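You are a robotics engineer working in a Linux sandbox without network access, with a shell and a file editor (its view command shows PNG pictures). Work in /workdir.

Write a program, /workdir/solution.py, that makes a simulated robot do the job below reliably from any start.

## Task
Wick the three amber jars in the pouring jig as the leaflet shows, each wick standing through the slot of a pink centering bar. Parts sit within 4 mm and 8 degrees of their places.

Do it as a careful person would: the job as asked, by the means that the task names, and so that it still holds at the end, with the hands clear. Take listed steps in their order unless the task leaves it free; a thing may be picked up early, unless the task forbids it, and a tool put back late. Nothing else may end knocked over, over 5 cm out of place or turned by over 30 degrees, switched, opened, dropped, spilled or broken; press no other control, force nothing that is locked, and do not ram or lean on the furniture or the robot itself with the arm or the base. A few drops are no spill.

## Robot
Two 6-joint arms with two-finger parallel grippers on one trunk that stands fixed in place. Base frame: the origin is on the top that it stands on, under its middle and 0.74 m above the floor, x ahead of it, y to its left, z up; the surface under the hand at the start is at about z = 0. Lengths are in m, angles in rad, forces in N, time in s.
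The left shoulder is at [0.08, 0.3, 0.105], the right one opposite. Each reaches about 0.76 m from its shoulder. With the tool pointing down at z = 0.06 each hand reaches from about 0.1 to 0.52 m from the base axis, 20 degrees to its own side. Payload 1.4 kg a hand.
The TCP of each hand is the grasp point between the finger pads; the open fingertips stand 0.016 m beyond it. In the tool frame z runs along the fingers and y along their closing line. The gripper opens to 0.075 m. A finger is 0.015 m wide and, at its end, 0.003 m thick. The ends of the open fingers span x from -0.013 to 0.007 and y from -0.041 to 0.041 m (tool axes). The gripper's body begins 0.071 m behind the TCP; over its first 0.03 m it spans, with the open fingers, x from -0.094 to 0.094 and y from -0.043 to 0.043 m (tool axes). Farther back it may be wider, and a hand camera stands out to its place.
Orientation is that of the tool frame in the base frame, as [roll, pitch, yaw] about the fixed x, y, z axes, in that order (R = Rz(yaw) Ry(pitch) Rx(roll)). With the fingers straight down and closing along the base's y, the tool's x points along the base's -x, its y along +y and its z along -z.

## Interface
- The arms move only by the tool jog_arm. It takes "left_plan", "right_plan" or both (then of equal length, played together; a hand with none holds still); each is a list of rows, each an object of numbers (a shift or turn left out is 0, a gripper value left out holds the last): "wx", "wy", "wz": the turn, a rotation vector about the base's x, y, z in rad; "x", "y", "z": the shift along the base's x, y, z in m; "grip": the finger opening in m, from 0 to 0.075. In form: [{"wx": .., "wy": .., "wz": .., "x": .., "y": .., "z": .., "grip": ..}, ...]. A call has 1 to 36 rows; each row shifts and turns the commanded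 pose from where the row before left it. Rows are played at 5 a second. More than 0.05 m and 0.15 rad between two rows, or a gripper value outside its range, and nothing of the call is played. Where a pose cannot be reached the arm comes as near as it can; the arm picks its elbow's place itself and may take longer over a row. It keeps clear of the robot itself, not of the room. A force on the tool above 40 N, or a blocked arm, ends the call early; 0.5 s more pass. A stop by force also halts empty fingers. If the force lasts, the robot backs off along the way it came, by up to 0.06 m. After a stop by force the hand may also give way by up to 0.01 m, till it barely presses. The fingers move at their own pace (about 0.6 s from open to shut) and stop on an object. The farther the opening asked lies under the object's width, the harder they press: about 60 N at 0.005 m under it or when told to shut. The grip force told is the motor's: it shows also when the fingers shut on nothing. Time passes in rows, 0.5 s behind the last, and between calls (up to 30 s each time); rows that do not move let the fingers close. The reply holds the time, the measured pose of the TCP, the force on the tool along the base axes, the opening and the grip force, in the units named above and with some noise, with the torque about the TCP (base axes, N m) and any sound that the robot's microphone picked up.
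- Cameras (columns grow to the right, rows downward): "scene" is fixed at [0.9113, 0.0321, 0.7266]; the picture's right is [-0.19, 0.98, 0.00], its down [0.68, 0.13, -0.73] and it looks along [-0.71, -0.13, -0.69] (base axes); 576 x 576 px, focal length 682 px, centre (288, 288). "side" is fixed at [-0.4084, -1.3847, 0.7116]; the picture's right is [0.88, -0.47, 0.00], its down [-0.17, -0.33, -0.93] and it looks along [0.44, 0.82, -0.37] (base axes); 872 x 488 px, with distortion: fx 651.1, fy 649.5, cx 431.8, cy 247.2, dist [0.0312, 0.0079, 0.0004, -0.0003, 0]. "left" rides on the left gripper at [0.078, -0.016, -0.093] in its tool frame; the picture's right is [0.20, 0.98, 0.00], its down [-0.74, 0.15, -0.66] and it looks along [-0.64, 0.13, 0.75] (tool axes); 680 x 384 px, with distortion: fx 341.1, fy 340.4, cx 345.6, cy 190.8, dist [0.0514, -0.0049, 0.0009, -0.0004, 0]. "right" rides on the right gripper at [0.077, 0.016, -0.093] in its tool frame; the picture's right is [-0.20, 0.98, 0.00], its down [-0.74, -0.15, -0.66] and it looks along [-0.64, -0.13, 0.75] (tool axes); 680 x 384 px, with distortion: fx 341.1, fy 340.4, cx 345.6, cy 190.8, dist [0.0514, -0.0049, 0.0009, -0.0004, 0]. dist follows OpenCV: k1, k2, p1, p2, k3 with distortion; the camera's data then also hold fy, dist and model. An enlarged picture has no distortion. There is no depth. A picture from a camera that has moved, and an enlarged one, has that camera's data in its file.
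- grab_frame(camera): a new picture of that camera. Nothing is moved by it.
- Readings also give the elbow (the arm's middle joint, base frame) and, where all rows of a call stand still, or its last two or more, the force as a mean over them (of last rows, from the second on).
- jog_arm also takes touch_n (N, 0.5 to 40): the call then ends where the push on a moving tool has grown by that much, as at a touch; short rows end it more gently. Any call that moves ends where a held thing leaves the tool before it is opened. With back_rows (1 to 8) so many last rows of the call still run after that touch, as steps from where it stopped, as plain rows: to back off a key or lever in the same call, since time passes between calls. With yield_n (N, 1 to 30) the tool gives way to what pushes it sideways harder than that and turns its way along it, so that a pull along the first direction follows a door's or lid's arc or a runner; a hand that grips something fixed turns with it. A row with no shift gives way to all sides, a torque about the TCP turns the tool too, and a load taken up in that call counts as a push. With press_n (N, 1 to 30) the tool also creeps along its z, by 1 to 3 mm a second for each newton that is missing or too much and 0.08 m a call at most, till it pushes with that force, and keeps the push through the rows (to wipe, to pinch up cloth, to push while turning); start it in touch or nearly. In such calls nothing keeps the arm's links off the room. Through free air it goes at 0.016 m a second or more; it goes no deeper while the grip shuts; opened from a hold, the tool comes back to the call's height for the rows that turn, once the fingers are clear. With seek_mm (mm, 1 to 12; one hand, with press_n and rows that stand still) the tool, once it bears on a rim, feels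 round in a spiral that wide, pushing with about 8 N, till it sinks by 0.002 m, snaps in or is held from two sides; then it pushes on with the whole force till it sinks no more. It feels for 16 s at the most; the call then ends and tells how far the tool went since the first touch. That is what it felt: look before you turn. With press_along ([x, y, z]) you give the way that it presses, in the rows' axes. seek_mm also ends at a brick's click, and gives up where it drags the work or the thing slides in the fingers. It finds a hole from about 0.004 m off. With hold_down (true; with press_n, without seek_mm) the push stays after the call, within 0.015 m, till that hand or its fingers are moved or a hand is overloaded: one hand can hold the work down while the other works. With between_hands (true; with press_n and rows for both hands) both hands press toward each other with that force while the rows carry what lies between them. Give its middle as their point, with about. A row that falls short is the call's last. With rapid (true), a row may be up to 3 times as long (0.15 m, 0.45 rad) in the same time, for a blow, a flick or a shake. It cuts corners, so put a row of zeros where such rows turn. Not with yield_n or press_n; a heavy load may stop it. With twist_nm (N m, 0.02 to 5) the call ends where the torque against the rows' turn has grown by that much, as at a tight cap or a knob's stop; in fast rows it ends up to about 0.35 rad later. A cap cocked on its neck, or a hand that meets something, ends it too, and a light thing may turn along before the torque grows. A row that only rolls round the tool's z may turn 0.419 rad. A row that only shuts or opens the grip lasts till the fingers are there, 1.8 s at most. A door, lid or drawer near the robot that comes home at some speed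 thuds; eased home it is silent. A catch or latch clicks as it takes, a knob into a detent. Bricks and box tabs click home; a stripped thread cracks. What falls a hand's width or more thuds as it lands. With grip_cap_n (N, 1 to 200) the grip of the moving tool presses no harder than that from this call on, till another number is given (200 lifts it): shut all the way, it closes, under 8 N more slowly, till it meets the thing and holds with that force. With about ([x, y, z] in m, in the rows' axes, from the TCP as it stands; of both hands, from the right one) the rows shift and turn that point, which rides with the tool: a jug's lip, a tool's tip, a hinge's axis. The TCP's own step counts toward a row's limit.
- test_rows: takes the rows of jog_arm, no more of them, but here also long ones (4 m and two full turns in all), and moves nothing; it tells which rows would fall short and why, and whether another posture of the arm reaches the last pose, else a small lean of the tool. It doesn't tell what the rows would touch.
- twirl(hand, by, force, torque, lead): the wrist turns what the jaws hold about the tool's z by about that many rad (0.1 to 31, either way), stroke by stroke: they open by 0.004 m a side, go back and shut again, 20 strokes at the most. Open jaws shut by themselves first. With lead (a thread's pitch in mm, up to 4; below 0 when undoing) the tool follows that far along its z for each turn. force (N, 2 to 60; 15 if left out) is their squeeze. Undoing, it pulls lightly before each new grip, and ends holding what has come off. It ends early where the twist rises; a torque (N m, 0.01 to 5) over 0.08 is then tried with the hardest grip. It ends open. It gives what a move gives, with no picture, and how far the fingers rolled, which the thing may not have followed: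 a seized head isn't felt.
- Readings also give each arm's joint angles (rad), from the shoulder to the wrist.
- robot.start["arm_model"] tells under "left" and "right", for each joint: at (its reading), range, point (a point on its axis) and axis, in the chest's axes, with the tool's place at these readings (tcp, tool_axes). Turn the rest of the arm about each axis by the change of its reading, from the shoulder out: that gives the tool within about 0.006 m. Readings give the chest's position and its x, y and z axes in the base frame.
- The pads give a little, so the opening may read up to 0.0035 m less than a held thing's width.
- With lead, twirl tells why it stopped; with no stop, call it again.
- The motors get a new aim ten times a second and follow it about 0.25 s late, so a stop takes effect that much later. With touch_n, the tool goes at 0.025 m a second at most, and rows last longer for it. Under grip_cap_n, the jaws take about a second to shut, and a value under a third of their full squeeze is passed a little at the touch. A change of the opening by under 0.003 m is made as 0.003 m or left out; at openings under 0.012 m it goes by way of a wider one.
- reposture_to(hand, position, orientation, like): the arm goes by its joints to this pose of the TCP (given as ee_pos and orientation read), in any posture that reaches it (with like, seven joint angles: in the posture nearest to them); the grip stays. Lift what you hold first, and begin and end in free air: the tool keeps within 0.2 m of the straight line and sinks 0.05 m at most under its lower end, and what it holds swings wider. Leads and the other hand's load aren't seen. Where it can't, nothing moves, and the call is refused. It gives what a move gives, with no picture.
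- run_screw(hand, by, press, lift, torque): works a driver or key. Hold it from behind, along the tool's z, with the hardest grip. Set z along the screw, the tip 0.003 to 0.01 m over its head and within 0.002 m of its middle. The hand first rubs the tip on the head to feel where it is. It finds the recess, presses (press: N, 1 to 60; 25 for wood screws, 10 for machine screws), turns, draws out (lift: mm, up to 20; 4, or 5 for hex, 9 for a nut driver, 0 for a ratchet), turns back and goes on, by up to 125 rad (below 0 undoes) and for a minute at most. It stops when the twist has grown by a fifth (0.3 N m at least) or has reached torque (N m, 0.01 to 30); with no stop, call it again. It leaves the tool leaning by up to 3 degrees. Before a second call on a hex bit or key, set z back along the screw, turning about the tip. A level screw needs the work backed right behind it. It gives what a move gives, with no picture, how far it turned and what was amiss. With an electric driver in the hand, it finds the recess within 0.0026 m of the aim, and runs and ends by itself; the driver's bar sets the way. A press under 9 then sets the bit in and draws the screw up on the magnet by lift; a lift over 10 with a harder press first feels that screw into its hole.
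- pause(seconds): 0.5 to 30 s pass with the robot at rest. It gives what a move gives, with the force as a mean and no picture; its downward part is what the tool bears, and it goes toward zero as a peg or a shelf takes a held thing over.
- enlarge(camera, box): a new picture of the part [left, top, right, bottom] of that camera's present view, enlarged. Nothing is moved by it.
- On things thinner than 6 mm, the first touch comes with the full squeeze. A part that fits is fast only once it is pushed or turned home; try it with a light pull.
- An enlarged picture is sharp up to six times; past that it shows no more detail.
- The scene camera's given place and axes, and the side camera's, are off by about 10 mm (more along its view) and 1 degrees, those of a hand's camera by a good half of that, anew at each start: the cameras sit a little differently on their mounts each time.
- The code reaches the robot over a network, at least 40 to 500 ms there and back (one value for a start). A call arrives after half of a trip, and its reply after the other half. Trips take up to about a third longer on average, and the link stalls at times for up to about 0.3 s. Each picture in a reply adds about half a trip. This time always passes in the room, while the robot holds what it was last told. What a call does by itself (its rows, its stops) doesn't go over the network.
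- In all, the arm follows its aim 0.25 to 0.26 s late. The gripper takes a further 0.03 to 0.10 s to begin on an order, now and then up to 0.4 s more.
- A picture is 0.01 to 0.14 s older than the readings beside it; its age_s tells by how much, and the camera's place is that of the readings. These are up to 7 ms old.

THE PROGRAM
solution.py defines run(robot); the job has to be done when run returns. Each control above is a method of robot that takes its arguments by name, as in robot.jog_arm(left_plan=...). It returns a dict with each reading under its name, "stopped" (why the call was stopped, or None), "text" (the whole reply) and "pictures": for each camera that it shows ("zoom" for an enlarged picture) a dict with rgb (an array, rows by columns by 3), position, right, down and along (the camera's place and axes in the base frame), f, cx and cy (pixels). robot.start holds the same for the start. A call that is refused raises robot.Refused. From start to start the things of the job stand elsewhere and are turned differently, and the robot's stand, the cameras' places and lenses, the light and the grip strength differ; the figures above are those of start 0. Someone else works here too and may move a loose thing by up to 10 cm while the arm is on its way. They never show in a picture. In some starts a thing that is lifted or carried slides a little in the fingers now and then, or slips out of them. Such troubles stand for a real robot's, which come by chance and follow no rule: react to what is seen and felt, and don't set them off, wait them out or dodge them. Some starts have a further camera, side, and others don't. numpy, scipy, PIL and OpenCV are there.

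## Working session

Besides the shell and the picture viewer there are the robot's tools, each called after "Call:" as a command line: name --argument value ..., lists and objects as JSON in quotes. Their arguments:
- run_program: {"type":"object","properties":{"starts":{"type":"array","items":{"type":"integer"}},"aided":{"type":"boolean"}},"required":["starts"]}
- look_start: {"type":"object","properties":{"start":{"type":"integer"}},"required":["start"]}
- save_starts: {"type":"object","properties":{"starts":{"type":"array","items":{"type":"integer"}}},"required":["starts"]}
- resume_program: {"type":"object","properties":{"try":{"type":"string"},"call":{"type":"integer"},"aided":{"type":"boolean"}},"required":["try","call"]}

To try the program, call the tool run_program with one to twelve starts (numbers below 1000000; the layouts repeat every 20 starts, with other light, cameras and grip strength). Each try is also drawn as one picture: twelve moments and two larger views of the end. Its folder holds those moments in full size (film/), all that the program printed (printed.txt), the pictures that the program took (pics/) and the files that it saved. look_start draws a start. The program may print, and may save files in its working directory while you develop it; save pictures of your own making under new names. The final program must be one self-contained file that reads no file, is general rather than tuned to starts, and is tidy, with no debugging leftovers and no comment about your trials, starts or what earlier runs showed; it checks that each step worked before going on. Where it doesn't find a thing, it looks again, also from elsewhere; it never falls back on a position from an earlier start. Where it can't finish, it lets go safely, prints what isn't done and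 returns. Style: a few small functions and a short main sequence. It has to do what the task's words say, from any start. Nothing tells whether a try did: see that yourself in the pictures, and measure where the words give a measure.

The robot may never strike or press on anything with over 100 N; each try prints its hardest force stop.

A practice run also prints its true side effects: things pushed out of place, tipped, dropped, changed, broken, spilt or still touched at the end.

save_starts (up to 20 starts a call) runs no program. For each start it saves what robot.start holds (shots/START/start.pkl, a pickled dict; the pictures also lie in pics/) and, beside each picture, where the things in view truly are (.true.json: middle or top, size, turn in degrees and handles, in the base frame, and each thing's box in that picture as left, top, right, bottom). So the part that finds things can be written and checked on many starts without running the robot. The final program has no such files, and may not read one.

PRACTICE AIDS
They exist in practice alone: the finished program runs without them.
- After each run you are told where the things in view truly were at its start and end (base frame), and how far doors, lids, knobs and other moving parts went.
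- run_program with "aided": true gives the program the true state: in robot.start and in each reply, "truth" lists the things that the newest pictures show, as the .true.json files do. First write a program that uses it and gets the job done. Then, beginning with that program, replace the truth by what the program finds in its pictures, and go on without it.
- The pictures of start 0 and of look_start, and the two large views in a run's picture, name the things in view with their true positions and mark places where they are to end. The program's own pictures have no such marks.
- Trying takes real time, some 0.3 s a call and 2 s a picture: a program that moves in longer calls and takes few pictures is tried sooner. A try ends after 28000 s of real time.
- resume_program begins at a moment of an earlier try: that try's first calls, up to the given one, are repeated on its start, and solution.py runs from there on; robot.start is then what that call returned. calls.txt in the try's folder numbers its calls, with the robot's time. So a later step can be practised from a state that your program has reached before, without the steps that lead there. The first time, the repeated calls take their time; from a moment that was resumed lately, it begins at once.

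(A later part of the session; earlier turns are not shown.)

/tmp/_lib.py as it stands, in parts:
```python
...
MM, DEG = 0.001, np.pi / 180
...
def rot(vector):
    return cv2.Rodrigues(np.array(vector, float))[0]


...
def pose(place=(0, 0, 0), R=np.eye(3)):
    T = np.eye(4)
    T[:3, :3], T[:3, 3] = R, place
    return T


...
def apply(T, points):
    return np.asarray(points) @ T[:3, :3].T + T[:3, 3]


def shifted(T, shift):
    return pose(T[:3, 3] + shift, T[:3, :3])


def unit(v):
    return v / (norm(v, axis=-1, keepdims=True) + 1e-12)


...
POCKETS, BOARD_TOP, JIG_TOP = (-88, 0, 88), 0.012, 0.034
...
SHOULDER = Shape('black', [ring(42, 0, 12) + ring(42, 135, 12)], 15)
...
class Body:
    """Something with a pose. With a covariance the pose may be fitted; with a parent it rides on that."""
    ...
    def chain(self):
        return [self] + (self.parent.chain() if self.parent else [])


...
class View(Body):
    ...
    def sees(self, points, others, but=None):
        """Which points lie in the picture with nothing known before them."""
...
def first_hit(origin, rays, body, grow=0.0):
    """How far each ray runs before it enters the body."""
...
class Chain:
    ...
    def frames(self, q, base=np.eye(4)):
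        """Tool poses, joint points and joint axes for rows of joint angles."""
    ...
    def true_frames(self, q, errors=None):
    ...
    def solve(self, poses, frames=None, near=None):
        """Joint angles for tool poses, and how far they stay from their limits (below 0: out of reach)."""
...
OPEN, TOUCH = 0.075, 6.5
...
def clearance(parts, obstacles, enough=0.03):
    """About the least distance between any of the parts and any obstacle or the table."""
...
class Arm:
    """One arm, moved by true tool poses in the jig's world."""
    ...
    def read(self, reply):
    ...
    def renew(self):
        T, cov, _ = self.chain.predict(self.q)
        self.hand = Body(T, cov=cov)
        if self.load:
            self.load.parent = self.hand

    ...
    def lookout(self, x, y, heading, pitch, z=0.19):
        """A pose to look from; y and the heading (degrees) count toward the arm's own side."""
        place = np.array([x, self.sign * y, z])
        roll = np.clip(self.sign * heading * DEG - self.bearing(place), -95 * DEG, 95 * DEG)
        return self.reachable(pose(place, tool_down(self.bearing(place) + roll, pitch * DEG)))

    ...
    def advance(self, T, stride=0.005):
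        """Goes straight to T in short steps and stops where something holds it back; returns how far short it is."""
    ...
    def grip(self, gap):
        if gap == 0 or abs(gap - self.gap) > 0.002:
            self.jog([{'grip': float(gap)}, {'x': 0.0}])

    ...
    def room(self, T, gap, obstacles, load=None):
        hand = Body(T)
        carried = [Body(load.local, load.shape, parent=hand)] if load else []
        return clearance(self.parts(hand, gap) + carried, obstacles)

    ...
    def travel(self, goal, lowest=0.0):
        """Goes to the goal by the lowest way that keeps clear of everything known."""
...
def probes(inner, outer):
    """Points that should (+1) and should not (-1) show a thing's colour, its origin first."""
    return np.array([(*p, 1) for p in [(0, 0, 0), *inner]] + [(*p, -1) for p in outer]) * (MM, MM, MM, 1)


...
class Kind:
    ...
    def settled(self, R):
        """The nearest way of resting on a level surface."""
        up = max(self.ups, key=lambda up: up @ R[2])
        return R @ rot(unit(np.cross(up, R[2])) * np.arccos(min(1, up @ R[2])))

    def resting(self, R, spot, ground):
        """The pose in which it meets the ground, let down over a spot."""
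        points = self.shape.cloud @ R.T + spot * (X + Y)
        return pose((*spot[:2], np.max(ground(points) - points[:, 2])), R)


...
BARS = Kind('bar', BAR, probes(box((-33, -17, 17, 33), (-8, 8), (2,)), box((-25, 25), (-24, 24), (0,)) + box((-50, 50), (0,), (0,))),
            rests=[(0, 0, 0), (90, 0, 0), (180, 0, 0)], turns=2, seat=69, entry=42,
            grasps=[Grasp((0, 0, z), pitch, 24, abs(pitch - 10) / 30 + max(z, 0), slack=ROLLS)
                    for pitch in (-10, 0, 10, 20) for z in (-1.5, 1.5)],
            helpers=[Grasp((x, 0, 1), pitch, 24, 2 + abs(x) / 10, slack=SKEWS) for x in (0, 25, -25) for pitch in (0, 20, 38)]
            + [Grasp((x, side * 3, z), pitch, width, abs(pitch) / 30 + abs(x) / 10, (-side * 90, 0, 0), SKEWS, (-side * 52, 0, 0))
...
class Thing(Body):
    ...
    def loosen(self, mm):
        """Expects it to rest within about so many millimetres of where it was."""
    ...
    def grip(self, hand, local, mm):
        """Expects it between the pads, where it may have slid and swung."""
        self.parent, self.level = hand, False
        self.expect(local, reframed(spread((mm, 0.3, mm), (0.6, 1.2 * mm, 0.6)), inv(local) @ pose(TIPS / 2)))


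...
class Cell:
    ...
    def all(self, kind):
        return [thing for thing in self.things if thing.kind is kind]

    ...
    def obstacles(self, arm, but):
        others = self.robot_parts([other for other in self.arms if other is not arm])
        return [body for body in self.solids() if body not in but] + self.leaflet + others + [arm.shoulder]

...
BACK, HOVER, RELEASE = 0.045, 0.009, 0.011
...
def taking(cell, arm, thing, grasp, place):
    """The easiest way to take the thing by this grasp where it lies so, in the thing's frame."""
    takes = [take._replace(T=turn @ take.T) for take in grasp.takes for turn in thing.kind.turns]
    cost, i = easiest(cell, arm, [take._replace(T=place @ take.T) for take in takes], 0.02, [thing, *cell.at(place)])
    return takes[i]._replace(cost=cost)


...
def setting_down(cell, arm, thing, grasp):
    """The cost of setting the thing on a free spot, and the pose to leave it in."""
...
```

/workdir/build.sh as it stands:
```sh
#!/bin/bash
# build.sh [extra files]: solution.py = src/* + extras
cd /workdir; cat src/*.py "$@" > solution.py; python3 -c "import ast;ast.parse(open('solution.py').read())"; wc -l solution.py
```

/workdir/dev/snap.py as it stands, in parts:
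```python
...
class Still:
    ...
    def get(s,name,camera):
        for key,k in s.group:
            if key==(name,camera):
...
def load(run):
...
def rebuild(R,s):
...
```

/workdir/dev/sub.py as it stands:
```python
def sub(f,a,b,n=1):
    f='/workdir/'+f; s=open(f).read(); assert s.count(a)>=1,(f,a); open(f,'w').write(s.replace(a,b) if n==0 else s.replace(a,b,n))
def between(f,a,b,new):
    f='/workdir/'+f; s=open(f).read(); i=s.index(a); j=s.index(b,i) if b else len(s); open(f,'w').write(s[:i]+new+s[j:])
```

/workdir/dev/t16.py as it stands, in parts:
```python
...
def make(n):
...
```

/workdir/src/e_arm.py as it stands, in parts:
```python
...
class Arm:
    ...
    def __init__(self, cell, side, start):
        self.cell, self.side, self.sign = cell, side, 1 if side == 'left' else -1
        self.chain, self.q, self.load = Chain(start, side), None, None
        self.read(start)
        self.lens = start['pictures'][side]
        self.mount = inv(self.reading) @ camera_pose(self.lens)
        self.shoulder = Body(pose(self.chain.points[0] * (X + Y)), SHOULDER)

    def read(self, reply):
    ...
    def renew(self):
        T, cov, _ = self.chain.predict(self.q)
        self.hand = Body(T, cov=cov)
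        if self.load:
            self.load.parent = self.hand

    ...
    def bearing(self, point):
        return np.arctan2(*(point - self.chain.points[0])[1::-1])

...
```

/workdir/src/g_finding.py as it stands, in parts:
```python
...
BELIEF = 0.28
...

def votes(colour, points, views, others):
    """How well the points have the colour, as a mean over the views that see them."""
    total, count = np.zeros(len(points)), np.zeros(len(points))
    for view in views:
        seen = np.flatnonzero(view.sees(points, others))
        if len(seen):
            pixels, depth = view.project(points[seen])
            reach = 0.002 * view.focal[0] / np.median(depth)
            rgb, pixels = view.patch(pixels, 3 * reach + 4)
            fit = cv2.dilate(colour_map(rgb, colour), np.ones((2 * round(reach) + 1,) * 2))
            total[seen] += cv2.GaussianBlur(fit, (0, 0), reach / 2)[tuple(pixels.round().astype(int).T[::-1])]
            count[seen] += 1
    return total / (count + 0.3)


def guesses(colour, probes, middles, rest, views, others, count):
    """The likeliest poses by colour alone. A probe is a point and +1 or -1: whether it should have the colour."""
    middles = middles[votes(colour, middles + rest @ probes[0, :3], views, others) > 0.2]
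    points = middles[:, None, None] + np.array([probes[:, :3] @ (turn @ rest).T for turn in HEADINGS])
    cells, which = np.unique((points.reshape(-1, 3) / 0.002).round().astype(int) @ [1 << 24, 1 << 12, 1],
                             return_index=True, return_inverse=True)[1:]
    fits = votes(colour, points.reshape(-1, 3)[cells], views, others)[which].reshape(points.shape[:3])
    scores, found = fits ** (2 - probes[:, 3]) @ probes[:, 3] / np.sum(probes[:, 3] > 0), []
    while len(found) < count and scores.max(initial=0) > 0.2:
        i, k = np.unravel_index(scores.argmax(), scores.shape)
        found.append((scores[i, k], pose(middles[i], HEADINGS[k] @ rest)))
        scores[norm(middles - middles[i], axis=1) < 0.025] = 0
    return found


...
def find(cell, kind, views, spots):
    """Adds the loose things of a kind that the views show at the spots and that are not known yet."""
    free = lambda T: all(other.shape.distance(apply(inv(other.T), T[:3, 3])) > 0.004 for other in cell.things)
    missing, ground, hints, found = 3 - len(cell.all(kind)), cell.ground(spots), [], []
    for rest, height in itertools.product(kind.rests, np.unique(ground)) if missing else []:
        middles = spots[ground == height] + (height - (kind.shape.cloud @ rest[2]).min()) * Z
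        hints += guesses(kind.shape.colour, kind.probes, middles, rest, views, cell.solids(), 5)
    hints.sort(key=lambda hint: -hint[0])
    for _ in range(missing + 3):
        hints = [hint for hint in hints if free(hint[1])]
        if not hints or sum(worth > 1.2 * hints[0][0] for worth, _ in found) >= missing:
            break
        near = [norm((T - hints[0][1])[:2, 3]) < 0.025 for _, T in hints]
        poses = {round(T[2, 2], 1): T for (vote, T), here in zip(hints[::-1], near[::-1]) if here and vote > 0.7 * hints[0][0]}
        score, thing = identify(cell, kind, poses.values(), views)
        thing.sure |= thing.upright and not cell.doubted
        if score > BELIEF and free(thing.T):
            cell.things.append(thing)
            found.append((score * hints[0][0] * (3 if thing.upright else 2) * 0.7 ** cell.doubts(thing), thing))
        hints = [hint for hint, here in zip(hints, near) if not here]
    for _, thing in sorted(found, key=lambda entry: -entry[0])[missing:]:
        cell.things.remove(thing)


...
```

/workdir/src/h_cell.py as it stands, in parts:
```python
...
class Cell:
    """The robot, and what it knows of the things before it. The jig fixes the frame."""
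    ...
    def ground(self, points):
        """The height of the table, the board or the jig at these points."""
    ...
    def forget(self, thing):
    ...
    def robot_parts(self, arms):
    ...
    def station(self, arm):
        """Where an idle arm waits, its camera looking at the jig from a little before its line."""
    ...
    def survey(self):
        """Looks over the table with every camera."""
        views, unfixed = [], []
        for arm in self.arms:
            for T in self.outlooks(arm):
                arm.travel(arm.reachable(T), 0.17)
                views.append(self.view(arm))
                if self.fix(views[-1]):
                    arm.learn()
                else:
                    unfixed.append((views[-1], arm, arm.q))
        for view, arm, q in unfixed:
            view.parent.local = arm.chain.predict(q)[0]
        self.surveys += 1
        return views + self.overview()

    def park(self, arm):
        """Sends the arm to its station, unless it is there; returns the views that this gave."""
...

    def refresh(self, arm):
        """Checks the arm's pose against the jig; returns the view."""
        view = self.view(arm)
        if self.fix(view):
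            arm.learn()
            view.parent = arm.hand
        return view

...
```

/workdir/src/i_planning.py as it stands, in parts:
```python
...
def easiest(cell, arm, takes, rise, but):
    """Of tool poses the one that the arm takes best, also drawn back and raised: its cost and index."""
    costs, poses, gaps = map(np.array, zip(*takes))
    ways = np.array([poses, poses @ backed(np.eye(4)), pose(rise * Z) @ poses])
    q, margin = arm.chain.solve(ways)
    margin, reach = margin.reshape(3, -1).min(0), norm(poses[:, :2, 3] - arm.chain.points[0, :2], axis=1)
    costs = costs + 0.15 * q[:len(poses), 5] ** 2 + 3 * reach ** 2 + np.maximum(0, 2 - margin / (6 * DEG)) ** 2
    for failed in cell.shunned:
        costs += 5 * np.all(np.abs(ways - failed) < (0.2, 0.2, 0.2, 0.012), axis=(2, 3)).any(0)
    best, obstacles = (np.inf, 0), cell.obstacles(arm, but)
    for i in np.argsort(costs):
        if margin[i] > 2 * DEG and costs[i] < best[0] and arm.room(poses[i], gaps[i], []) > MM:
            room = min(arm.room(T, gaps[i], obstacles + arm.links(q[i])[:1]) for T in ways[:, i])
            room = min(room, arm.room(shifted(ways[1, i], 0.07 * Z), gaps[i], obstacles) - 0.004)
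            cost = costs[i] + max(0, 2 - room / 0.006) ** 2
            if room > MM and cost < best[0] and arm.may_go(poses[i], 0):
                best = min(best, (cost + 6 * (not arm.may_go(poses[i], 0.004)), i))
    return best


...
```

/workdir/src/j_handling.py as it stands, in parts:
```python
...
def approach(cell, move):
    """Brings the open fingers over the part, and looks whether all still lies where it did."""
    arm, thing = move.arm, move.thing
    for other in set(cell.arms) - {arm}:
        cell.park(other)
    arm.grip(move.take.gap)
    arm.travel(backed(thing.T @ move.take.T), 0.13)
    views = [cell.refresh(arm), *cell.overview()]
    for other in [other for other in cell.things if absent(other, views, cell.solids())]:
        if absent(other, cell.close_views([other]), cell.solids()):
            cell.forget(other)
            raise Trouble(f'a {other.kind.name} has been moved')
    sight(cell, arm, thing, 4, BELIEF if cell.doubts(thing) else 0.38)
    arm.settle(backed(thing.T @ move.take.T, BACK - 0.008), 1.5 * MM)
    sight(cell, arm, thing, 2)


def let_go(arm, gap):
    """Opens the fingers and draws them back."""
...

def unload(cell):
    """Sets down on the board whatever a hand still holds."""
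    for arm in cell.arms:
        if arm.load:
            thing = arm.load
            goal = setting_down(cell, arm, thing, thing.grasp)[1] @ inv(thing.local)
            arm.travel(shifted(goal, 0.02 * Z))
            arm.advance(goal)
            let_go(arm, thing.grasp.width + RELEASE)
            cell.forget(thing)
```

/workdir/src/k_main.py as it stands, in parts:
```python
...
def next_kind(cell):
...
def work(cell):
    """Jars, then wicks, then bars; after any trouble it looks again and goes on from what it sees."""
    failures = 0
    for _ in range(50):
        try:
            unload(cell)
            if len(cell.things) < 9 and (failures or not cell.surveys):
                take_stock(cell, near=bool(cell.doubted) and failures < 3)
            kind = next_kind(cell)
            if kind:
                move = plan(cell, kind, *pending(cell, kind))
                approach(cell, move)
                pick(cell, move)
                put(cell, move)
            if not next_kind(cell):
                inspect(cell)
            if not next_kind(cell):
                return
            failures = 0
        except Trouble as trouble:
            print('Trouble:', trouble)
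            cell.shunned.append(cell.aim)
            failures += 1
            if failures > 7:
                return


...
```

View /workdir/view/b.png

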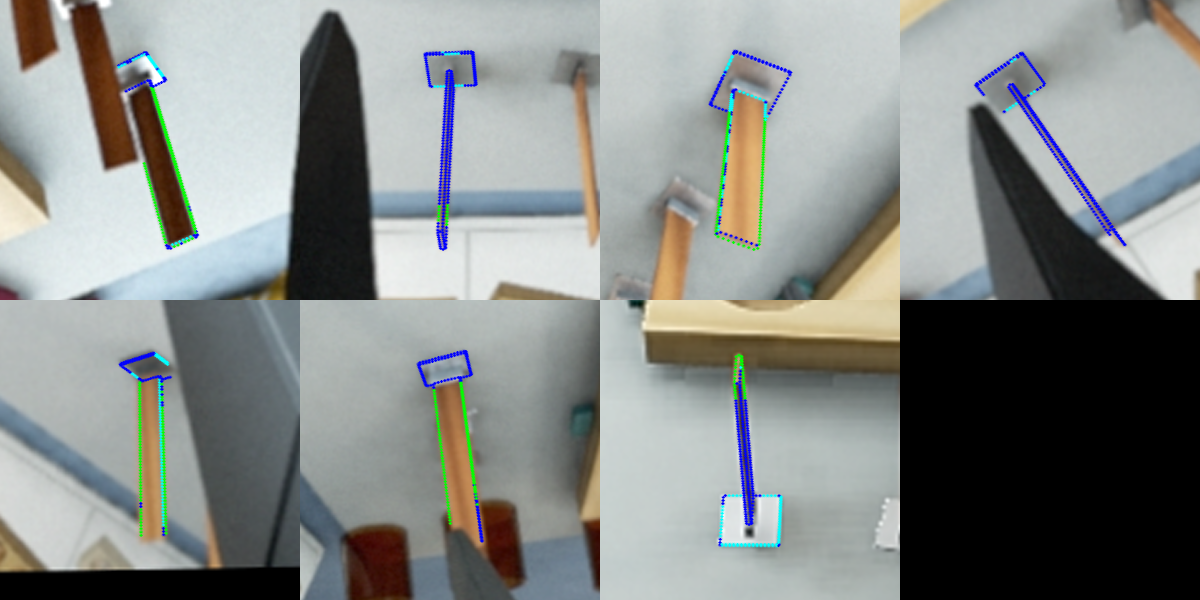

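View /workdir/view/a.png

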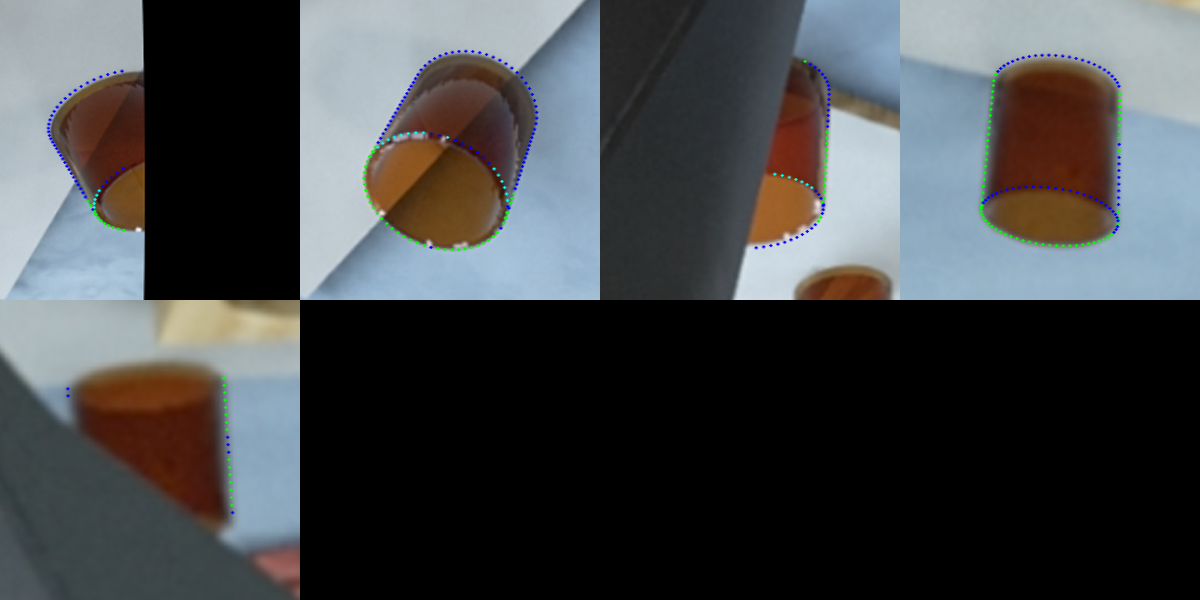

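```bash
cd /workdir/dev; export OMP_NUM_THREADS=1; cp -r ../src /tmp/src_021; cat > /tmp/e.py <<'EOF'
from sub import *
# idle arm makes way
sub('src/h_cell.py','''    def refresh(self, arm):''','''    def make_way(self, arm, poses):
        """Parks the other arm, and turns it aside if the hand would come near it over these poses."""
        other, = set(self.arms) - {arm}
        self.park(other)
        raised = [shifted(T, rise * Z) for T in poses for rise in (0.03, 0.08, 0.13)]
        if min(arm.room(T, OPEN, self.robot_parts([other])) for T in raised) < 0.025:
            other.travel(other.lookout(0.33, 0.5, -55, 35, 0.17), 0.15)

    def refresh(self, arm):''')
sub('src/j_handling.py','''    for other in set(cell.arms) - {arm}:
        cell.park(other)
    arm.grip(move.take.gap)''','''    cell.make_way(arm, [thing.T @ move.take.T, move.goal @ move.grasp.T])
    arm.grip(move.take.gap)''')
between('src/j_handling.py','def unload(cell):',None,'''def unload(cell):
    """Sets down whatever a hand still holds: on a free spot or, with no way there, right below."""
    for arm in [arm for arm in cell.arms if arm.load]:
        thing = arm.load
        goal = setting_down(cell, arm, thing, thing.grasp)[1]
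        try:
            arm.travel(shifted(goal, 0.02 * Z) @ inv(thing.local))
        except Trouble:
            if not arm.load:
                raise
            cell.shunned.append(arm.hand.T)
            goal = thing.kind.resting(thing.T[:3, :3], thing.T[:3, 3], cell.ground)
        arm.advance(goal @ inv(thing.local))
        let_go(arm, thing.grasp.width + RELEASE)
        cell.forget(thing)


''')
# finder
sub('src/g_finding.py','''def votes(colour, points, views, others):
    """How well the points have the colour, as a mean over the views that see them."""
    total, count = np.zeros(len(points)), np.zeros(len(points))
    for view in views:
        seen = np.flatnonzero(view.sees(points, others))
''','''def votes(colour, points, views, others, alike=()):
    """How well the points have the colour, as a mean over the views that see them, and not before a thing of like colour."""
    total, count = np.zeros(len(points)), np.zeros(len(points))
    for view in views:
        seen, eye = np.flatnonzero(view.sees(points, others)), view.T[:3, 3]
        for body in alike:
            seen = seen[np.isinf(first_hit(eye, unit(points[seen] - eye), body, 2 * MM))]
''')
sub('src/g_finding.py','''    middles = middles[votes(colour, middles + rest @ probes[0, :3], views, others) > 0.2]
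''','''    alike = [body for body in others if {body.shape.colour, colour} <= {'amber', 'wick'}]
    middles = middles[votes(colour, middles + rest @ probes[0, :3], views, others, alike) > 0.2]
''')
sub('src/g_finding.py','''[cells], views, others)[which]''','''[cells], views, others, alike)[which]''')
sub('src/g_finding.py','''        if score > BELIEF and free(thing.T):''','''        if score + 0.5 * max(0, hints[0][0] - 0.6) > BELIEF and free(thing.T):''')
sub('src/k_main.py','''(failures or not cell.surveys)''','''(failures or cell.surveys < 3)''')
EOF
PYTHONPATH=. python3 /tmp/e.py; grep -n "^$" ../src/j_handling.py | tail -3; (python3 refind.py 021_start82:36 018_start61:36 > /tmp/rf1.txt 2>&1 &) ; cat > t26.py <<'EOF'
"""Whole jobs with a perfect robot and no pictures, things being moved at random: t26.py FIRST LAST"""
from t16 import *
LOG=[]
def jog(arm,rows):
    T=arm.reading
    for r in rows:
        if 'grip' in r: arm.gap=max(r['grip'],CUR[0].grasp.width) if r['grip']==0 else r['grip']; continue
        T=pose(T[:3,3]+[r.get(k,0) for k in 'xyz'],rot([r.get(k,0) for k in('wx','wy','wz')])@T[:3,:3])
    if ENDQ: arm.q=ENDQ.pop(); ENDQ.clear()
    arm.reading=arm.chain.frames(arm.q[None])[0][0]; arm.hand=Body(arm.chain.true_frames(arm.q[None])[0][0])
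    if arm.load: arm.load.parent=arm.hand
ENDQ=[]; CUR=[None]
orows=Arm.rows
def rows(arm,path,*a): ENDQ[:]=[path[-1]]; return [{}]
Arm.rows=rows; Arm.jog=jog
Arm.may_go=lambda arm,T,n: norm(T[:2,3]-arm.chain.points[0,:2])>0.125+n
Cell.refresh=lambda c,a:None; Cell.overview=lambda c:[]; Cell.look=lambda c,a,t:[.8]*len(t)
absent=lambda *a:False
def take_stock(c,near):
    for t in c.every:
        if t not in c.things: t.level=True; t.loosen(1); c.things.append(t)
is_open=lambda *a:True
oplan=plan
def plan(c,kind,things,places):
    m=oplan(c,kind,things,places); rng=c.rng
    if rng.random()<0.3 and c.moves<3 and m.thing.upright:
        th=m.thing
        for _ in range(60):
            p=th.T[:3,3]+rot(rng.uniform(0,7)*Z)@X*rng.uniform(.03,.1); R=rot(rng.uniform(-.3,.3)*Z)@kind.settled(th.T[:3,:3]); T=kind.resting(R,p,c.ground); h=c.ground(apply(T,th.shape.cloud))
            if np.ptp(h)==0 and h[0]<JIG_TOP and p[0]>.12 and p[0]<.54 and clearance([Body(shifted(T,.02*Z),th.shape)],[o for o in c.things if o is not th]+[c.trunk]+[a.shoulder for a in c.arms],.02)>.008 and clearance([Body(shifted(T,.005*Z),th.shape)],[c.jig])>.004:
                th.local=T; th.level=True; c.moves+=1; LOG.append('mv%s(%d,%d)'%(kind.name[0],p[0]*1000,p[1]*1000)); m=oplan(c,kind,things,places); break
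    CUR[0]=m; LOG.append('%s%s%s'%(m.arm.side[0].upper(),m.thing.kind.name[0],'' if m.entry else '*')+('%.0f'%m.cost if m.cost>8 else '')); return m
omw=Cell.make_way
def mw(c,arm,poses):
    omw(c,arm,poses); o,=set(c.arms)-{arm}
    if norm((o.hand.T-c.station(o))[:3,3])>.02: LOG.append('aside')
Cell.make_way=mw
real=print
print=lambda *a,**k:LOG.append('['+' '.join(map(str,a[1:]))+']')
if __name__=='__main__':
  for n in range(int(sys.argv[1]),int(sys.argv[2])+1):
    c=make(n%20); c.rng=np.random.default_rng(n); c.moves=0 if n>=20 else 3; c.surveys=1; c.every=list(c.things); LOG.clear(); t0=time.time()
    for a in c.arms: a.reading=a.chain.frames(a.q[None])[0][0]
    work(c); real(n,'%.0fs'%(time.time()-t0),'FAIL' if next_kind(c) else 'ok',*LOG,flush=True)
EOF
timeout 550 python3 t26.py 0 19; cat /tmp/rf1.txt
```

```text
113:
129:
130:Traceback (most recent call last):
  File "/workdir/dev/t26.py", line 44, in <module>
    work(c); real(n,'%.0fs'%(time.time()-t0),'FAIL' if next_kind(c) else 'ok',*LOG,flush=True)
    ~~~~^^^
  File "/tmp/_lib.py", line 1504, in work
    approach(cell, move)
    ~~~~~~~~^^^^^^^^^^^^
  File "/tmp/_lib.py", line 1332, in approach
    for other in [other for other in cell.things if absent(other, views, cell.solids())]:
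                                                    ~~~~~~^^^^^^^^^^^^^^^^^^^^^^^^^^^^^
  File "/tmp/_lib.py", line 900, in absent
    shown = [votes(thing.shape.colour, points, [view], others).mean() for view in views if view.sees(points, others).mean() > 0.8]
                                                                                           ^^^^^^^^^
AttributeError: 'NoneType' object has no attribute 'sees'
```

```bash
cd /workdir/dev; export OMP_NUM_THREADS=1; python3 - <<'EOF'
s=open('t26.py').read()
s=s.replace("if __name__=='__main__':","import t16\nfor k in 'absent take_stock is_open plan print'.split(): setattr(t16,k,globals()[k])\nif __name__=='__main__':")
open('t26.py','w').write(s)
EOF
timeout 560 python3 t26.py 0 19; cat /tmp/rf1.txt
```

```text
0 25s ok Lj Lj Rj Rw Rw Rw Rb Rb Rb* Rb
1 28s ok Lj Rj Rj Rw Rw Rw Rb Rb Rb* Rb
2 12s ok Lj Lj Lj Rw Lw Rw Rb Rb Rb
3 13s ok Lj Rj Rj Rw Lw Rw Rb Rb Lb aside
4 12s ok Lj Lj Lj Lw Rw Lw Rb Rb Rb
5 12s ok Lj Lj Lj Lw Rw Lw Rb Rb Lb12 aside
6 19s ok Lj Rj Lj Rw Rw Lw Rb Rb Rb* Rb
7 28s ok Lj Lj Rj Lw Rw Lw Rb Rb Rb* Rb
8 92s FAIL Rj Lj Rj aside Rw Rw Rw Rb Rb [no bar can be taken where it lies] [no bar can be taken where it lies] [no bar can be taken where it lies] [no bar can be taken where it lies] [no bar can be taken where it lies] [no bar can be taken where it lies] [no bar can be taken where it lies] [no bar can be taken where it lies]
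9 12s ok Lj Rj Lj Rw Lw Rw Rb Rb Rb
10 11s ok Lj Lj Lj Lw Rw Lw Rb Rb Rb
11 12s ok Lj Lj Lj Lw Rw Lw Rb Lb aside Rb
12 11s ok Lj Lj Lj Lw Rw Lw Rb Rb Rb
13 11s ok Lj Lj Lj Lw Rw Lw Rb Rb Lb
14 11s ok Lj Lj Lj Rw Rw Rw Rb Rb Lb
15 12s ok Lj Rj Lj Rw Rw Rw Rb Rb Rb
16 12s ok Lj Lj Lj Lw Rw Lw Rb Rb Rb
17 12s ok Lj Lj Rj Lw Rw Lw Rb Rb Lb
18 12s ok Lj Lj Rj aside Rw Rw Rw Rb Rb Rb
19 13s ok Lj Lj Rj Lw Lw Rw Lb Rb Rb
1_start82 36 11v 39s  -> 9 
8_start61 36 11v 42s  -> 9 jar err(-0.2 6.2 -10.7 t0/0 z42) 
```

```bash
cd /workdir/dev; export OMP_NUM_THREADS=1; grep -n "PLAN" ../runs/021_start88/dbg.txt ../runs/020*/dbg.txt | tail -6; ls ../runs | grep -E "start(8|28|48|68|88)$"; cat > t27.py <<'EOF'
from snap import *
import snap
snap.Arm.may_go=lambda *a:True
for run in sys.argv[1:]:
    R=load(run); s=[s for s in R.snaps if s['what']=='refresh' and len(s['things'])==9 and not any(t['held'] for t in s['things'])]
    s=[x for x in s if sum(t['local'][2,3]>.07 for t in x['things'] if t['kind']==2)>=2 or x is s[-1]][0]
    c,_,_=rebuild(R,s); th=min(c.all(BARS),key=lambda t:t.T[0,3]); print(run,s['n'],th.T[:3].round(3).tolist(),'shoulder',c.arms[1].shoulder.T[:3,3].round(3),c.arms[1].chain.true_frames(c.arms[1].q[None])[1][0][0].round(3))
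    for a in c.arms: a.q=a.chain.solve(c.station(a))[0][0]; a.renew()
    for gi,g in enumerate(BARS.grasps+BARS.helpers):
        for a in c.arms:
            t=taking(c,a,th,g,th.T)
            if np.isfinite(t.cost): print('  ',a.side,gi,'take %.1f'%t.cost,'down %.1f'%setting_down(c,a,th,g)[0],(th.T@t.T)[:3,2].round(2),(th.T@t.T)[:3,3].round(3), 'room %.1f'%(a.room(th.T@t.T,t.gap,c.obstacles(a,[th]))/MM))
EOF
python3 t27.py 021_start88 018_start68 2>&1 | tail -40
```

```text
../runs/021_start88/dbg.txt:154:#439 PLAN right bar [ 408. -362.   19.] -> [ 264. -121.   81.]  g4 cost 2.8
../runs/021_start88/dbg.txt:176:#586 PLAN right bar [ 170. -313.   12.] -> [ 413. -321.   26.] relay g37 cost 18.4
../runs/021_start88/dbg.txt:193:#627 PLAN right bar [ 408. -315.   20.] -> [ 263. -209.   81.]  g4 cost 2.4
../runs/020_start68/dbg.txt:1:#104 PLAN right bar [ 147. -324.   13.] -> [ 391. -332.   26.] relay g37 cost 23.4
../runs/020_start68/dbg.txt:18:#160 PLAN right bar [ 385. -325.   20.] -> [ 241. -220.   81.]  g4 cost 2.1
../runs/020_start68/dbg.txt:28:#191 PLAN right bar [ 408. -271.   20.] -> [ 241. -220.   81.]  g4 cost 2.2
008_start8
011_start8
012_start8
013_start8
016_start48
018_start68
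019_start68
020_start68
021_start88
021_start88 501 [[-0.092, -0.004, -0.996, 0.17], [-0.996, 0.006, 0.092, -0.313], [0.006, 1.0, -0.004, 0.012]] shoulder [ 0.06 -0.3   0.  ] [ 0.1  -0.3   0.06]
   right 17 take 14.0 down 3.3 [-0.42  0.29 -0.86] [ 0.18 -0.32  0.03] room 3.7
   right 19 take 17.5 down 2.9 [-0.46 -0.05 -0.89] [ 0.18 -0.31  0.03] room 1.3
   right 20 take 17.6 down 2.8 [-0.45  0.12 -0.89] [ 0.18 -0.32  0.03] room 1.3
   right 22 take 14.7 down 3.4 [-0.42  0.29 -0.86] [ 0.18 -0.32  0.03] room 3.7
   right 29 take 20.0 down 2.8 [-0.46 -0.05 -0.89] [ 0.18 -0.29  0.03] room 1.2
   right 30 take 16.5 down 2.7 [-0.46  0.04 -0.88] [ 0.17 -0.34  0.03] room 3.9
   right 31 take 20.6 down 3.5 [-0.38 -0.29 -0.88] [ 0.18 -0.29  0.03] room 2.3
   right 32 take 19.3 down 3.3 [-0.32  0.35 -0.88] [ 0.17 -0.34  0.03] room 2.3
   right 37 take 10.1 down 3.2 [-0.33  0.2  -0.92] [ 0.17 -0.34  0.03] room 4.6
   right 39 take 13.7 down 2.9 [-0.46  0.04 -0.88] [ 0.17 -0.33  0.03] room 2.4
   right 41 take 18.7 down 3.3 [-0.41 -0.21 -0.89] [ 0.17 -0.33  0.03] room 3.8
   right 42 take 19.6 down 3.2 [-0.37  0.28 -0.89] [ 0.18 -0.3   0.03] room 3.5
   right 43 take 8.9 down 1.5 [-0.22  0.19 -0.96] [ 0.17 -0.35  0.03] room 9.1
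   right 45 take 11.1 down 1.3 [-0.35  0.03 -0.94] [ 0.17 -0.34  0.03] room 7.3
   right 47 take 15.8 down 1.6 [-0.47 -0.14 -0.87] [ 0.17 -0.34  0.03] room 1.7
018_start68 476 [[-0.091, 0.006, -0.996, 0.147], [-0.996, 0.007, 0.091, -0.324], [0.008, 1.0, 0.006, 0.013]] shoulder [ 0.06 -0.3   0.  ] [ 0.07 -0.31  0.06]
   right 17 take 13.9 down 3.3 [-0.41  0.21 -0.89] [ 0.15 -0.33  0.03] room 1.8
   right 19 take 14.0 down 2.9 [-0.47  0.04 -0.88] [ 0.15 -0.32  0.03] room 1.9
   right 20 take 17.2 down 2.7 [-0.46  0.12 -0.88] [ 0.15 -0.33  0.03] room 2.2
   right 21 take 23.5 down 3.4 [-0.49 -0.31 -0.81] [ 0.15 -0.32  0.03] room 1.7
   right 22 take 14.6 down 3.3 [-0.43  0.29 -0.85] [ 0.15 -0.33  0.03] room 4.2
   right 29 take 19.6 down 2.9 [-0.47 -0.05 -0.88] [ 0.16 -0.3   0.03] room 2.2
   right 30 take 19.5 down 2.7 [-0.46  0.12 -0.88] [ 0.15 -0.35  0.03] room 2.4
   right 31 take 20.5 down 3.5 [-0.39 -0.3  -0.87] [ 0.15 -0.3   0.03] room 3.1
   right 32 take 19.6 down 3.3 [-0.33  0.35 -0.88] [ 0.15 -0.35  0.03] room 3.4
   right 37 take 11.1 down 3.2 [-0.34  0.2  -0.92] [ 0.15 -0.35  0.03] room 8.4
   right 39 take 13.7 down 2.9 [-0.47  0.04 -0.88] [ 0.15 -0.34  0.03] room 3.2
   right 41 take 19.0 down 3.2 [-0.42 -0.21 -0.88] [ 0.15 -0.34  0.03] room 4.8
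   right 42 take 19.6 down 3.2 [-0.38  0.27 -0.88] [ 0.15 -0.31  0.03] room 4.0
   right 43 take 9.8 down 1.4 [-0.34  0.2  -0.92] [ 0.15 -0.36  0.03] room 7.7
   right 45 take 11.5 down 1.2 [-0.36  0.03 -0.93] [ 0.15 -0.35  0.03] room 10.1
   right 47 take 18.8 down 1.5 [-0.42 -0.07 -0.91] [ 0.15 -0.35  0.03] room 8.4
```

View /workdir/runs/021_start88/film.png

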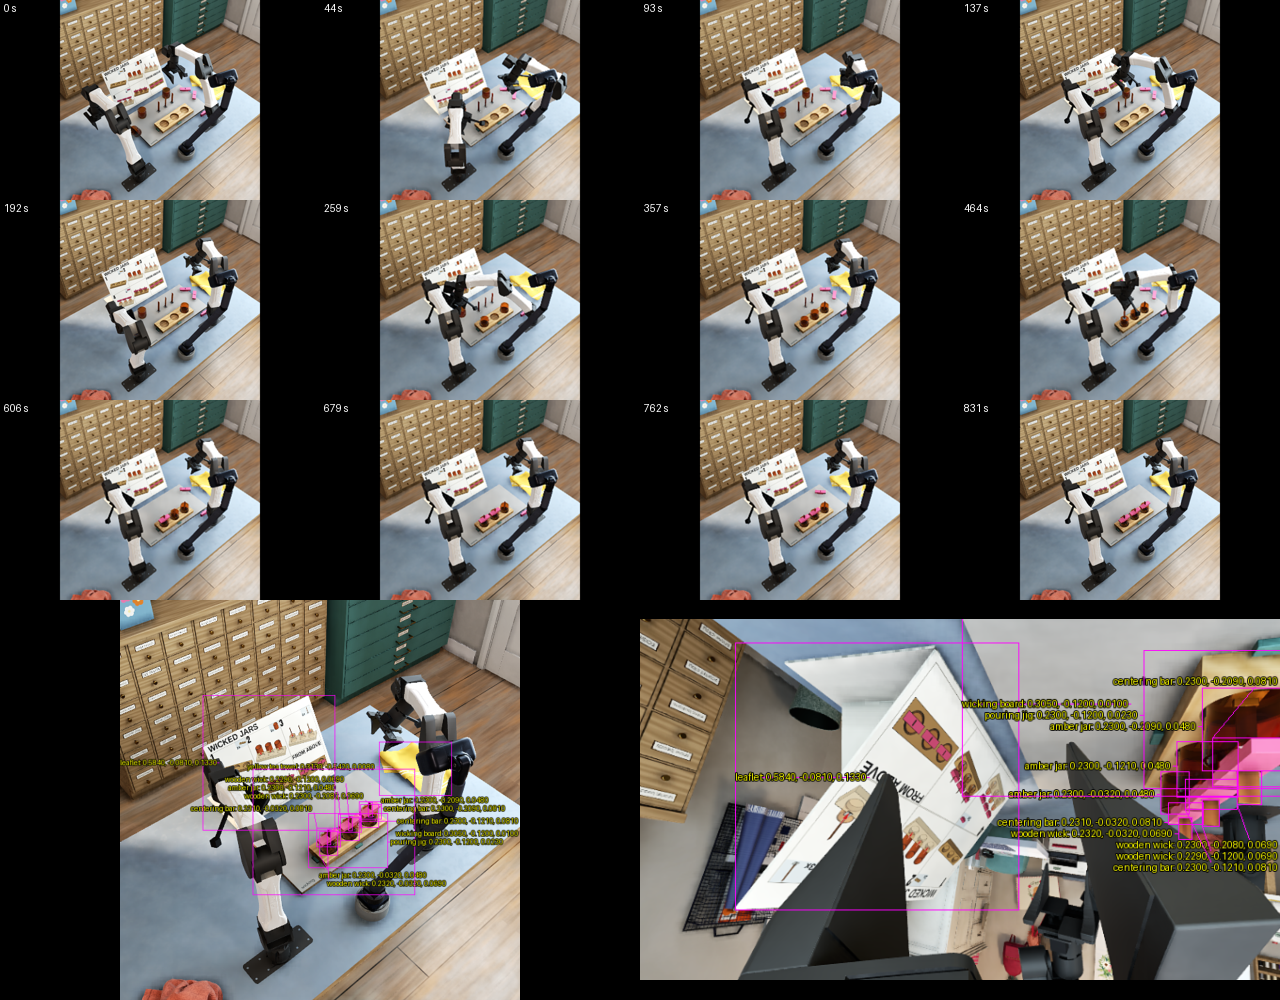

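```bash
cd /workdir/dev; export OMP_NUM_THREADS=1; cat > /tmp/e.py <<'EOF'
from sub import *
sub('src/e_arm.py','''        self.shoulder = Body(pose(self.chain.points[0] * (X + Y)), SHOULDER)
''','')
sub('src/e_arm.py','''        self.hand = Body(T, cov=cov)
        if self.load:''','''        self.hand = Body(T, cov=cov)
        self.shoulder = Body(pose((self.chain.points[0] + self.chain.errors[6:9]) * (X + Y)), SHOULDER)
        if self.load:''')
sub('src/e_arm.py','''        return np.arctan2(*(point - self.chain.points[0])[1::-1])''','''        return np.arctan2(*(point - self.shoulder.T[:3, 3])[1::-1])''')
sub('src/i_planning.py','''arm.chain.points[0, :2], axis=1)''','''arm.shoulder.T[:2, 3], axis=1)''')
sub('src/h_cell.py','''        self.surveys += 1
''','''        self.trunk.local = pose(np.mean([arm.chain.errors[6:9] for arm in self.arms], 0) * (X + Y))
        self.surveys += 1
''')
sub('dev/t26.py','''norm(T[:2,3]-arm.chain.points[0,:2])>0.125+n''','''norm(apply(T,-.12*Z)[:2]-arm.chain.points[0,:2])>0.122+n''')
EOF
PYTHONPATH=. python3 /tmp/e.py; cat > t28.py <<'EOF'
from snap import *
for d in sorted(glob.glob('/workdir/runs/02[1]*')+glob.glob('/workdir/runs/018*')):
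    s=pickle.load(open(d+'/log.pkl','rb'))['snaps']; f=[x for x in s if x['what']=='find'][0]; l=s[-1]
    print(os.path.basename(d),'frame off',((l['jig'][:3,3]-l['truejig'])[:2]*1000).round(),'after survey',*[(a['errors'][6:9]*1000).round() for a in f['arms']],'end',*[(a['errors'][6:9]*1000).round() for a in l['arms']])
EOF
python3 t28.py; (timeout 540 python3 t26.py 20 49 > /tmp/p1.txt 2>&1 &); timeout 540 python3 t26.py 50 79 > /tmp/p2.txt 2>&1; cat /tmp/p1.txt /tmp/p2.txt | cut -c1-330
```

```text
018_start60 frame off [ -5. -19.] after survey [  7. -18.  -0.] [ -8. -18.  -2.] end [  8. -18.  -3.] [ -8. -18.  -1.]
018_start61 frame off [-2. -4.] after survey [-5. -6. -3.] [13. -9. -0.] end [-3. -6. -3.] [13. -8. -3.]
018_start65 frame off [-9.  7.] after survey [ 6. 10. -0.] [-17.   6.  -1.] end [ 7.  8. -1.] [-17.   5.  -2.]
018_start67 frame off [11.  6.] after survey [18.  7.  0.] [ 7.  7. -0.] end [17.  6.  1.] [ 7.  7. -2.]
018_start68 frame off [ 11. -12.] after survey [ 10. -10.  -3.] [ 15. -12.  -2.] end [ 10. -10.  -2.] [ 14. -13.  -3.]
018_start73 frame off [ 7. -8.] after survey [20. -3.  0.] [10. -8.  0.] end [20. -2. -1.] [11. -8. -4.]
018_start74 frame off [ -3. -27.] after survey [  1. -29.  -2.] [  3. -30.  -0.] end [  1. -30.  -0.] [  2. -29.  -3.]
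018_start79 frame off [-13.   6.] after survey [-6. 12.  2.] [-0.  1. -3.] end [-3.  8.  3.] [-1.  1. -5.]
021_start82 frame off [-6.  3.] after survey [ 3. -0.  1.] [9. 3. 0.] end [ 4.  0. -3.] [ 9.  2. -7.]
021_start88 frame off [34. -1.] after survey [36. -1. -5.] [36. -1. -1.] end [35.  0. -3.] [37. -1. -3.]
021_start90 frame off [3. 8.] after survey [17.  8.  2.] [ 7. 11. -0.] end [18.  7. -1.] [ 8. 10. -4.]
021_start91 frame off [-9. 26.] after survey [-1. 31.  0.] [-5. 31.  0.] end [-1. 30.  0.] [-3. 31. -5.]
021_start95 frame off [ 7. -9.] after survey [20. -9. -2.] [ 7. -8. -1.] end [19. -8. -0.] [ 8. -8. -3.]
021_start96 frame off [  1. -14.] after survey [ -4. -20.   1.] [-17. -16.  -3.] end [ -3. -20.   1.] [-18. -16.   2.]
021_start97 frame off [-22. -15.] after survey [-37. -11.  -3.] [-30. -14.  -1.] end [-37. -11.   3.] [-31. -13.  -2.]
021_start98 frame off [-6. -0.] after survey [ 7.  4. -3.] [-17.   1.  -1.] end [ 7.  4. -2.] [-17.   0.   0.]
20 27s ok mvj(252,148) Lj Lj mvj(386,70) Rj aside Rw Rw mvw(370,-128) Rw Rb Rb Rb* Rb
21 31s ok Lj Rj Rj mvw(366,-189) Rw mvw(465,-3) Rw Lw Rb mvb(364,-220) Rb Rb* Rb
22 14s ok Lj mvj(351,138) Lj Lj Rw Lw Rw Rb Rb Rb
23 23s FAIL Lj Rj mvj(480,-1) [no jar can be taken where it lies] [no jar can be taken where it lies] [no jar can be taken where it lies] [no jar can be taken where it lies] [no jar can be taken where it lies] [no jar can be taken where it lies] [no jar can be taken where it lies] [no jar can be taken where it lies]
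24 12s ok Lj Lj Lj Lw Rw Lw Rb mvb(354,-290) Rb Rb
25 14s ok mvj(330,230) Lj mvj(373,411) Lj mvj(388,244) Lj Lw Rw Lw Rb Rb Lb12 aside
26 23s FAIL Lj mvj(497,-15) Lj [no jar can be taken where it lies] [no jar can be taken where it lies] [no jar can be taken where it lies] [no jar can be taken where it lies] [no jar can be taken where it lies] [no jar can be taken where it lies] [no jar can be taken where it lies] [no jar can be taken where it lies]
27 19s FAIL Lj Lj mvj(529,-37) [no jar can be taken where it lies] [no jar can be taken where it lies] [no jar can be taken where it lies] [no jar can be taken where it lies] [no jar can be taken where it lies] [no jar can be taken where it lies] [no jar can be taken where it lies] [no jar can be taken where it lies]
28 25s ok Rj Lj Rj aside mvw(394,-126) Rw Rw Rw Rb Rb Rb* Rb
29 17s ok mvj(318,178) Rj Lj Lj mvw(298,-60) Rw Lw Rw Rb mvb(368,-1) Rb Lb
30 12s ok mvj(433,316) Lj Lj Lj Lw Rw mvw(435,92) Lw Rb Rb Rb
31 14s ok Lj mvj(384,166) Lj mvj(419,189) Lj Lw mvw(358,-48) Rw Lw Rb Lb aside Rb
32 13s ok mvj(279,235) Lj Lj Lj Lw Rw Lw Rb Rb Rb
33 15s ok Lj Lj Lj mvw(364,19) Rw Lw mvw(402,57) Lw Rb Rb mvb(408,-46) Lb
34 15s ok mvj(321,292) Lj Lj mvj(323,135) Lj Rw Rw Rw mvb(228,-362) Rb Rb Lb
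35 13s ok Lj Rj Lj Rw mvw(456,-34) Rw Rw Rb Rb mvb(158,-215) Rb
36 23s ok mvj(369,207) Lj Lj Lj Lw Rw mvw(378,45) Lw mvb(510,-232) Rb Rb8 Rb* Rb
37 15s ok Lj Lj mvj(459,-35) Rj Lw mvw(373,-31) Rw mvw(442,13) Lw Lb Rb Rb
38 18s FAIL Lj mvj(535,123) Lj [no jar can be taken where it lies] [no jar can be taken where it lies] [no jar can be taken where it lies] [no jar can be taken where it lies] [no jar can be taken where it lies] [no jar can be taken where it lies] [no jar can be taken where it lies] [no jar can be taken where it lies]
39 16s ok Lj Lj mvj(331,-72) Rj mvw(341,210) Lw Lw Rw mvb(356,-43) Lb Rb Rb9
40 24s ok Lj Lj Rj mvw(406,-188) Rw Rw Rw Rb mvb(385,-243) Rb Rb* Rb
41 24s ok Lj Rj mvj(527,-6) Rj Rw Rw Rw Rb Rb Rb* Rb
42 11s ok Lj Lj Lj Rw mvw(466,58) Rw mvw(410,57) Lw Rb Rb Rb
43 17s ok Lj mvj(134,90) Lj Rj Rw Lw Rw mvb(243,-184) Rb Rb Lb aside
44 12s ok mvj(375,329) Lj Lj Lj Lw Rw Lw Rb Rb Rb
45 12s ok Lj Lj Lj Lw Rw Lw Rb Rb Lb12 aside
46 23s FAIL Lj mvj(487,-10) Lj [no jar can be taken where it lies] [no jar can be taken where it lies] [no jar can be taken where it lies] [no jar can be taken where it lies] [no jar can be taken where it lies] [no jar can be taken where it lies] [no jar can be taken where it lies] [no jar can be taken where it lies]
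47 31s ok Lj Lj Rj mvw(441,89) Lw Rw Lw mvb(382,-307) Rb Rb Rb* Rb
50 66s FAIL Lj Lj Lj Lw mvw(388,-88) Rw Lw mvb(455,-175) Rb mvb(526,-105) Rb [no bar can be taken where it lies] [no bar can be taken where it lies] [no bar can be taken where it lies] [no bar can be taken where it lies] [no bar can be taken where it lies] [no bar can be taken where it lies] [no bar can be taken where it lies] [
51 13s ok Lj Lj mvj(457,213) Lj Lw Rw Lw Rb Lb aside Rb
52 14s ok Lj Lj Lj mvw(441,70) Rw Lw Lw mvb(403,-158) Rb Rb Rb
53 15s ok mvj(299,221) Lj mvj(380,142) Lj Lj Lw mvw(358,6) Rw Lw Rb Rb Lb
54 14s ok mvj(351,280) Lj Lj Lj mvw(478,-142) Rw Rw Rw Rb mvb(383,-274) Rb Lb
55 20s ok Lj Rj mvj(405,35) Lj Rw Rw Rw mvb(187,-337) Rb Rb Rb*9 Rb
56 14s ok Lj mvj(418,360) Lj mvj(393,311) Lj mvw(464,80) Rw Lw Lw Rb Rb Rb8
57 12s ok Lj Lj Rj Lw Rw mvw(364,35) Lw Lb Rb Rb
58 13s ok Lj Lj mvj(375,140) Lj Rw mvw(364,56) Rw mvw(442,61) Lw Rb Rb Rb
59 17s ok Lj Lj mvj(332,-111) Rj mvw(377,133) Lw Lw Rw mvb(344,-5) Lb Rb Rb9
60 25s ok Lj mvj(336,149) Lj mvj(367,44) Rj Rw mvw(475,19) Rw Lw Rb Rb Rb* Rb
61 26s ok Lj Rj Rj Rw Rw Rw Rb Rb Rb* Rb
62 15s ok Lj Lj Lj mvw(408,-198) Rw Lw Rw mvb(286,-203) Rb Rb Rb
63 17s ok Lj Rj mvj(387,-72) Rj Rw mvw(303,3) Lw Rw Rb Rb mvb(185,-210) Rb
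64 14s ok Lj Lj mvj(427,172) Lj Lw Rw mvw(452,18) Lw Rb mvb(376,-183) Rb Rb
65 17s ok mvj(323,241) Lj Lj mvj(526,171) Lj Lw Rw Lw Rb mvb(350,-168) Rb Lb12 aside
66 14s ok Lj Rj mvj(390,10) Rj mvw(394,-200) Rw Rw mvw(317,-6) Lw Rb Rb Rb
67 29s ok Lj mvj(426,153) Lj Rj Lw Rw mvw(440,9) Lw Rb Rb Rb* Rb
68 26s ok Rj Lj Rj aside Rw Rw Rw mvb(323,-291) Rb Rb Rb* mvb(266,-306) Rb
69 11s ok Lj Rj Lj Rw Lw Rw Rb Rb mvb(302,-184) Rb
70 13s ok Lj Lj Lj Lw Rw Lw mvb(385,-118) Rb mvb(165,-108) Lb Rb
71 13s ok mvj(314,320) Lj Lj Lj Lw Rw Lw mvb(408,-188) Rb Lb aside Rb
72 12s ok Lj mvj(368,222) Lj Lj Lw mvw(351,31) Rw Lw Rb Rb Rb
73 13s ok Lj Lj mvj(380,191) Lj mvw(461,134) Lw mvw(419,-129) Rw Lw Rb Rb Lb
74 12s ok Lj Lj Lj Rw Rw Rw mvb(267,-418) Rb Rb Lb
75 17s ok mvj(355,278) Lj Rj Lj Rw Rw Rw mvb(139,-261) Rb mvb(135,-148) Rb Rb12 aside
76 15s ok Lj Lj Lj Lw mvw(356,2) Rw mvw(361,32) Lw Rb mvb(310,-158) Rb Rb8
77 15s ok Lj Lj mvj(439,57) Lj Lw mvw(376,-89) Rw Lw Lb Rb mvb(151,-182) Rb
78 12s ok Lj Lj Rj aside Rw Rw Rw Rb Rb Rb
79 15s ok Lj mvj(402,212) Lj mvj(393,-108) Rj mvw(432,101) Lw Lw Rw Lb Rb Rb9
```

```bash
cd /workdir/dev; export OMP_NUM_THREADS=1; python3 - <<'EOF'
s=open('t26.py').read()
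s=s.replace("+[c.trunk]+[a.shoulder for a in c.arms],.02)>.008","+[c.trunk]+[a.shoulder for a in c.arms],.02)>.008 and apply(inv(c.jig.T),apply(T,th.shape.cloud))[:,1].max()<.245")
s=s.replace("rng.random()<0.3 and c.moves<3","rng.random()<0.5 and c.moves<5").replace("c.moves=0 if n>=20 else 3","c.moves=0 if n>=20 else 9")
s=s.replace("print=lambda *a,**k:LOG.append('['+' '.join(map(str,a[1:]))+']')","def print(*a,**k):\n    t='['+' '.join(map(str,a[1:]))+']'\n    if t not in LOG[-1:]: LOG.append(t)")
open('t26.py','w').write(s)
EOF
(timeout 560 python3 t26.py 100 129 > /tmp/p1.txt 2>&1 &); timeout 560 python3 t26.py 130 159 > /tmp/p2.txt 2>&1; sleep 5; cat /tmp/p1.txt /tmp/p2.txt | wc -l; cat /tmp/p1.txt /tmp/p2.txt | grep '\[' | cut -c1-330
```

```text
57
```

```bash
cd /workdir; ./build.sh dev/logger.py dev/recorder.py
```

```text
1659 solution.py
```

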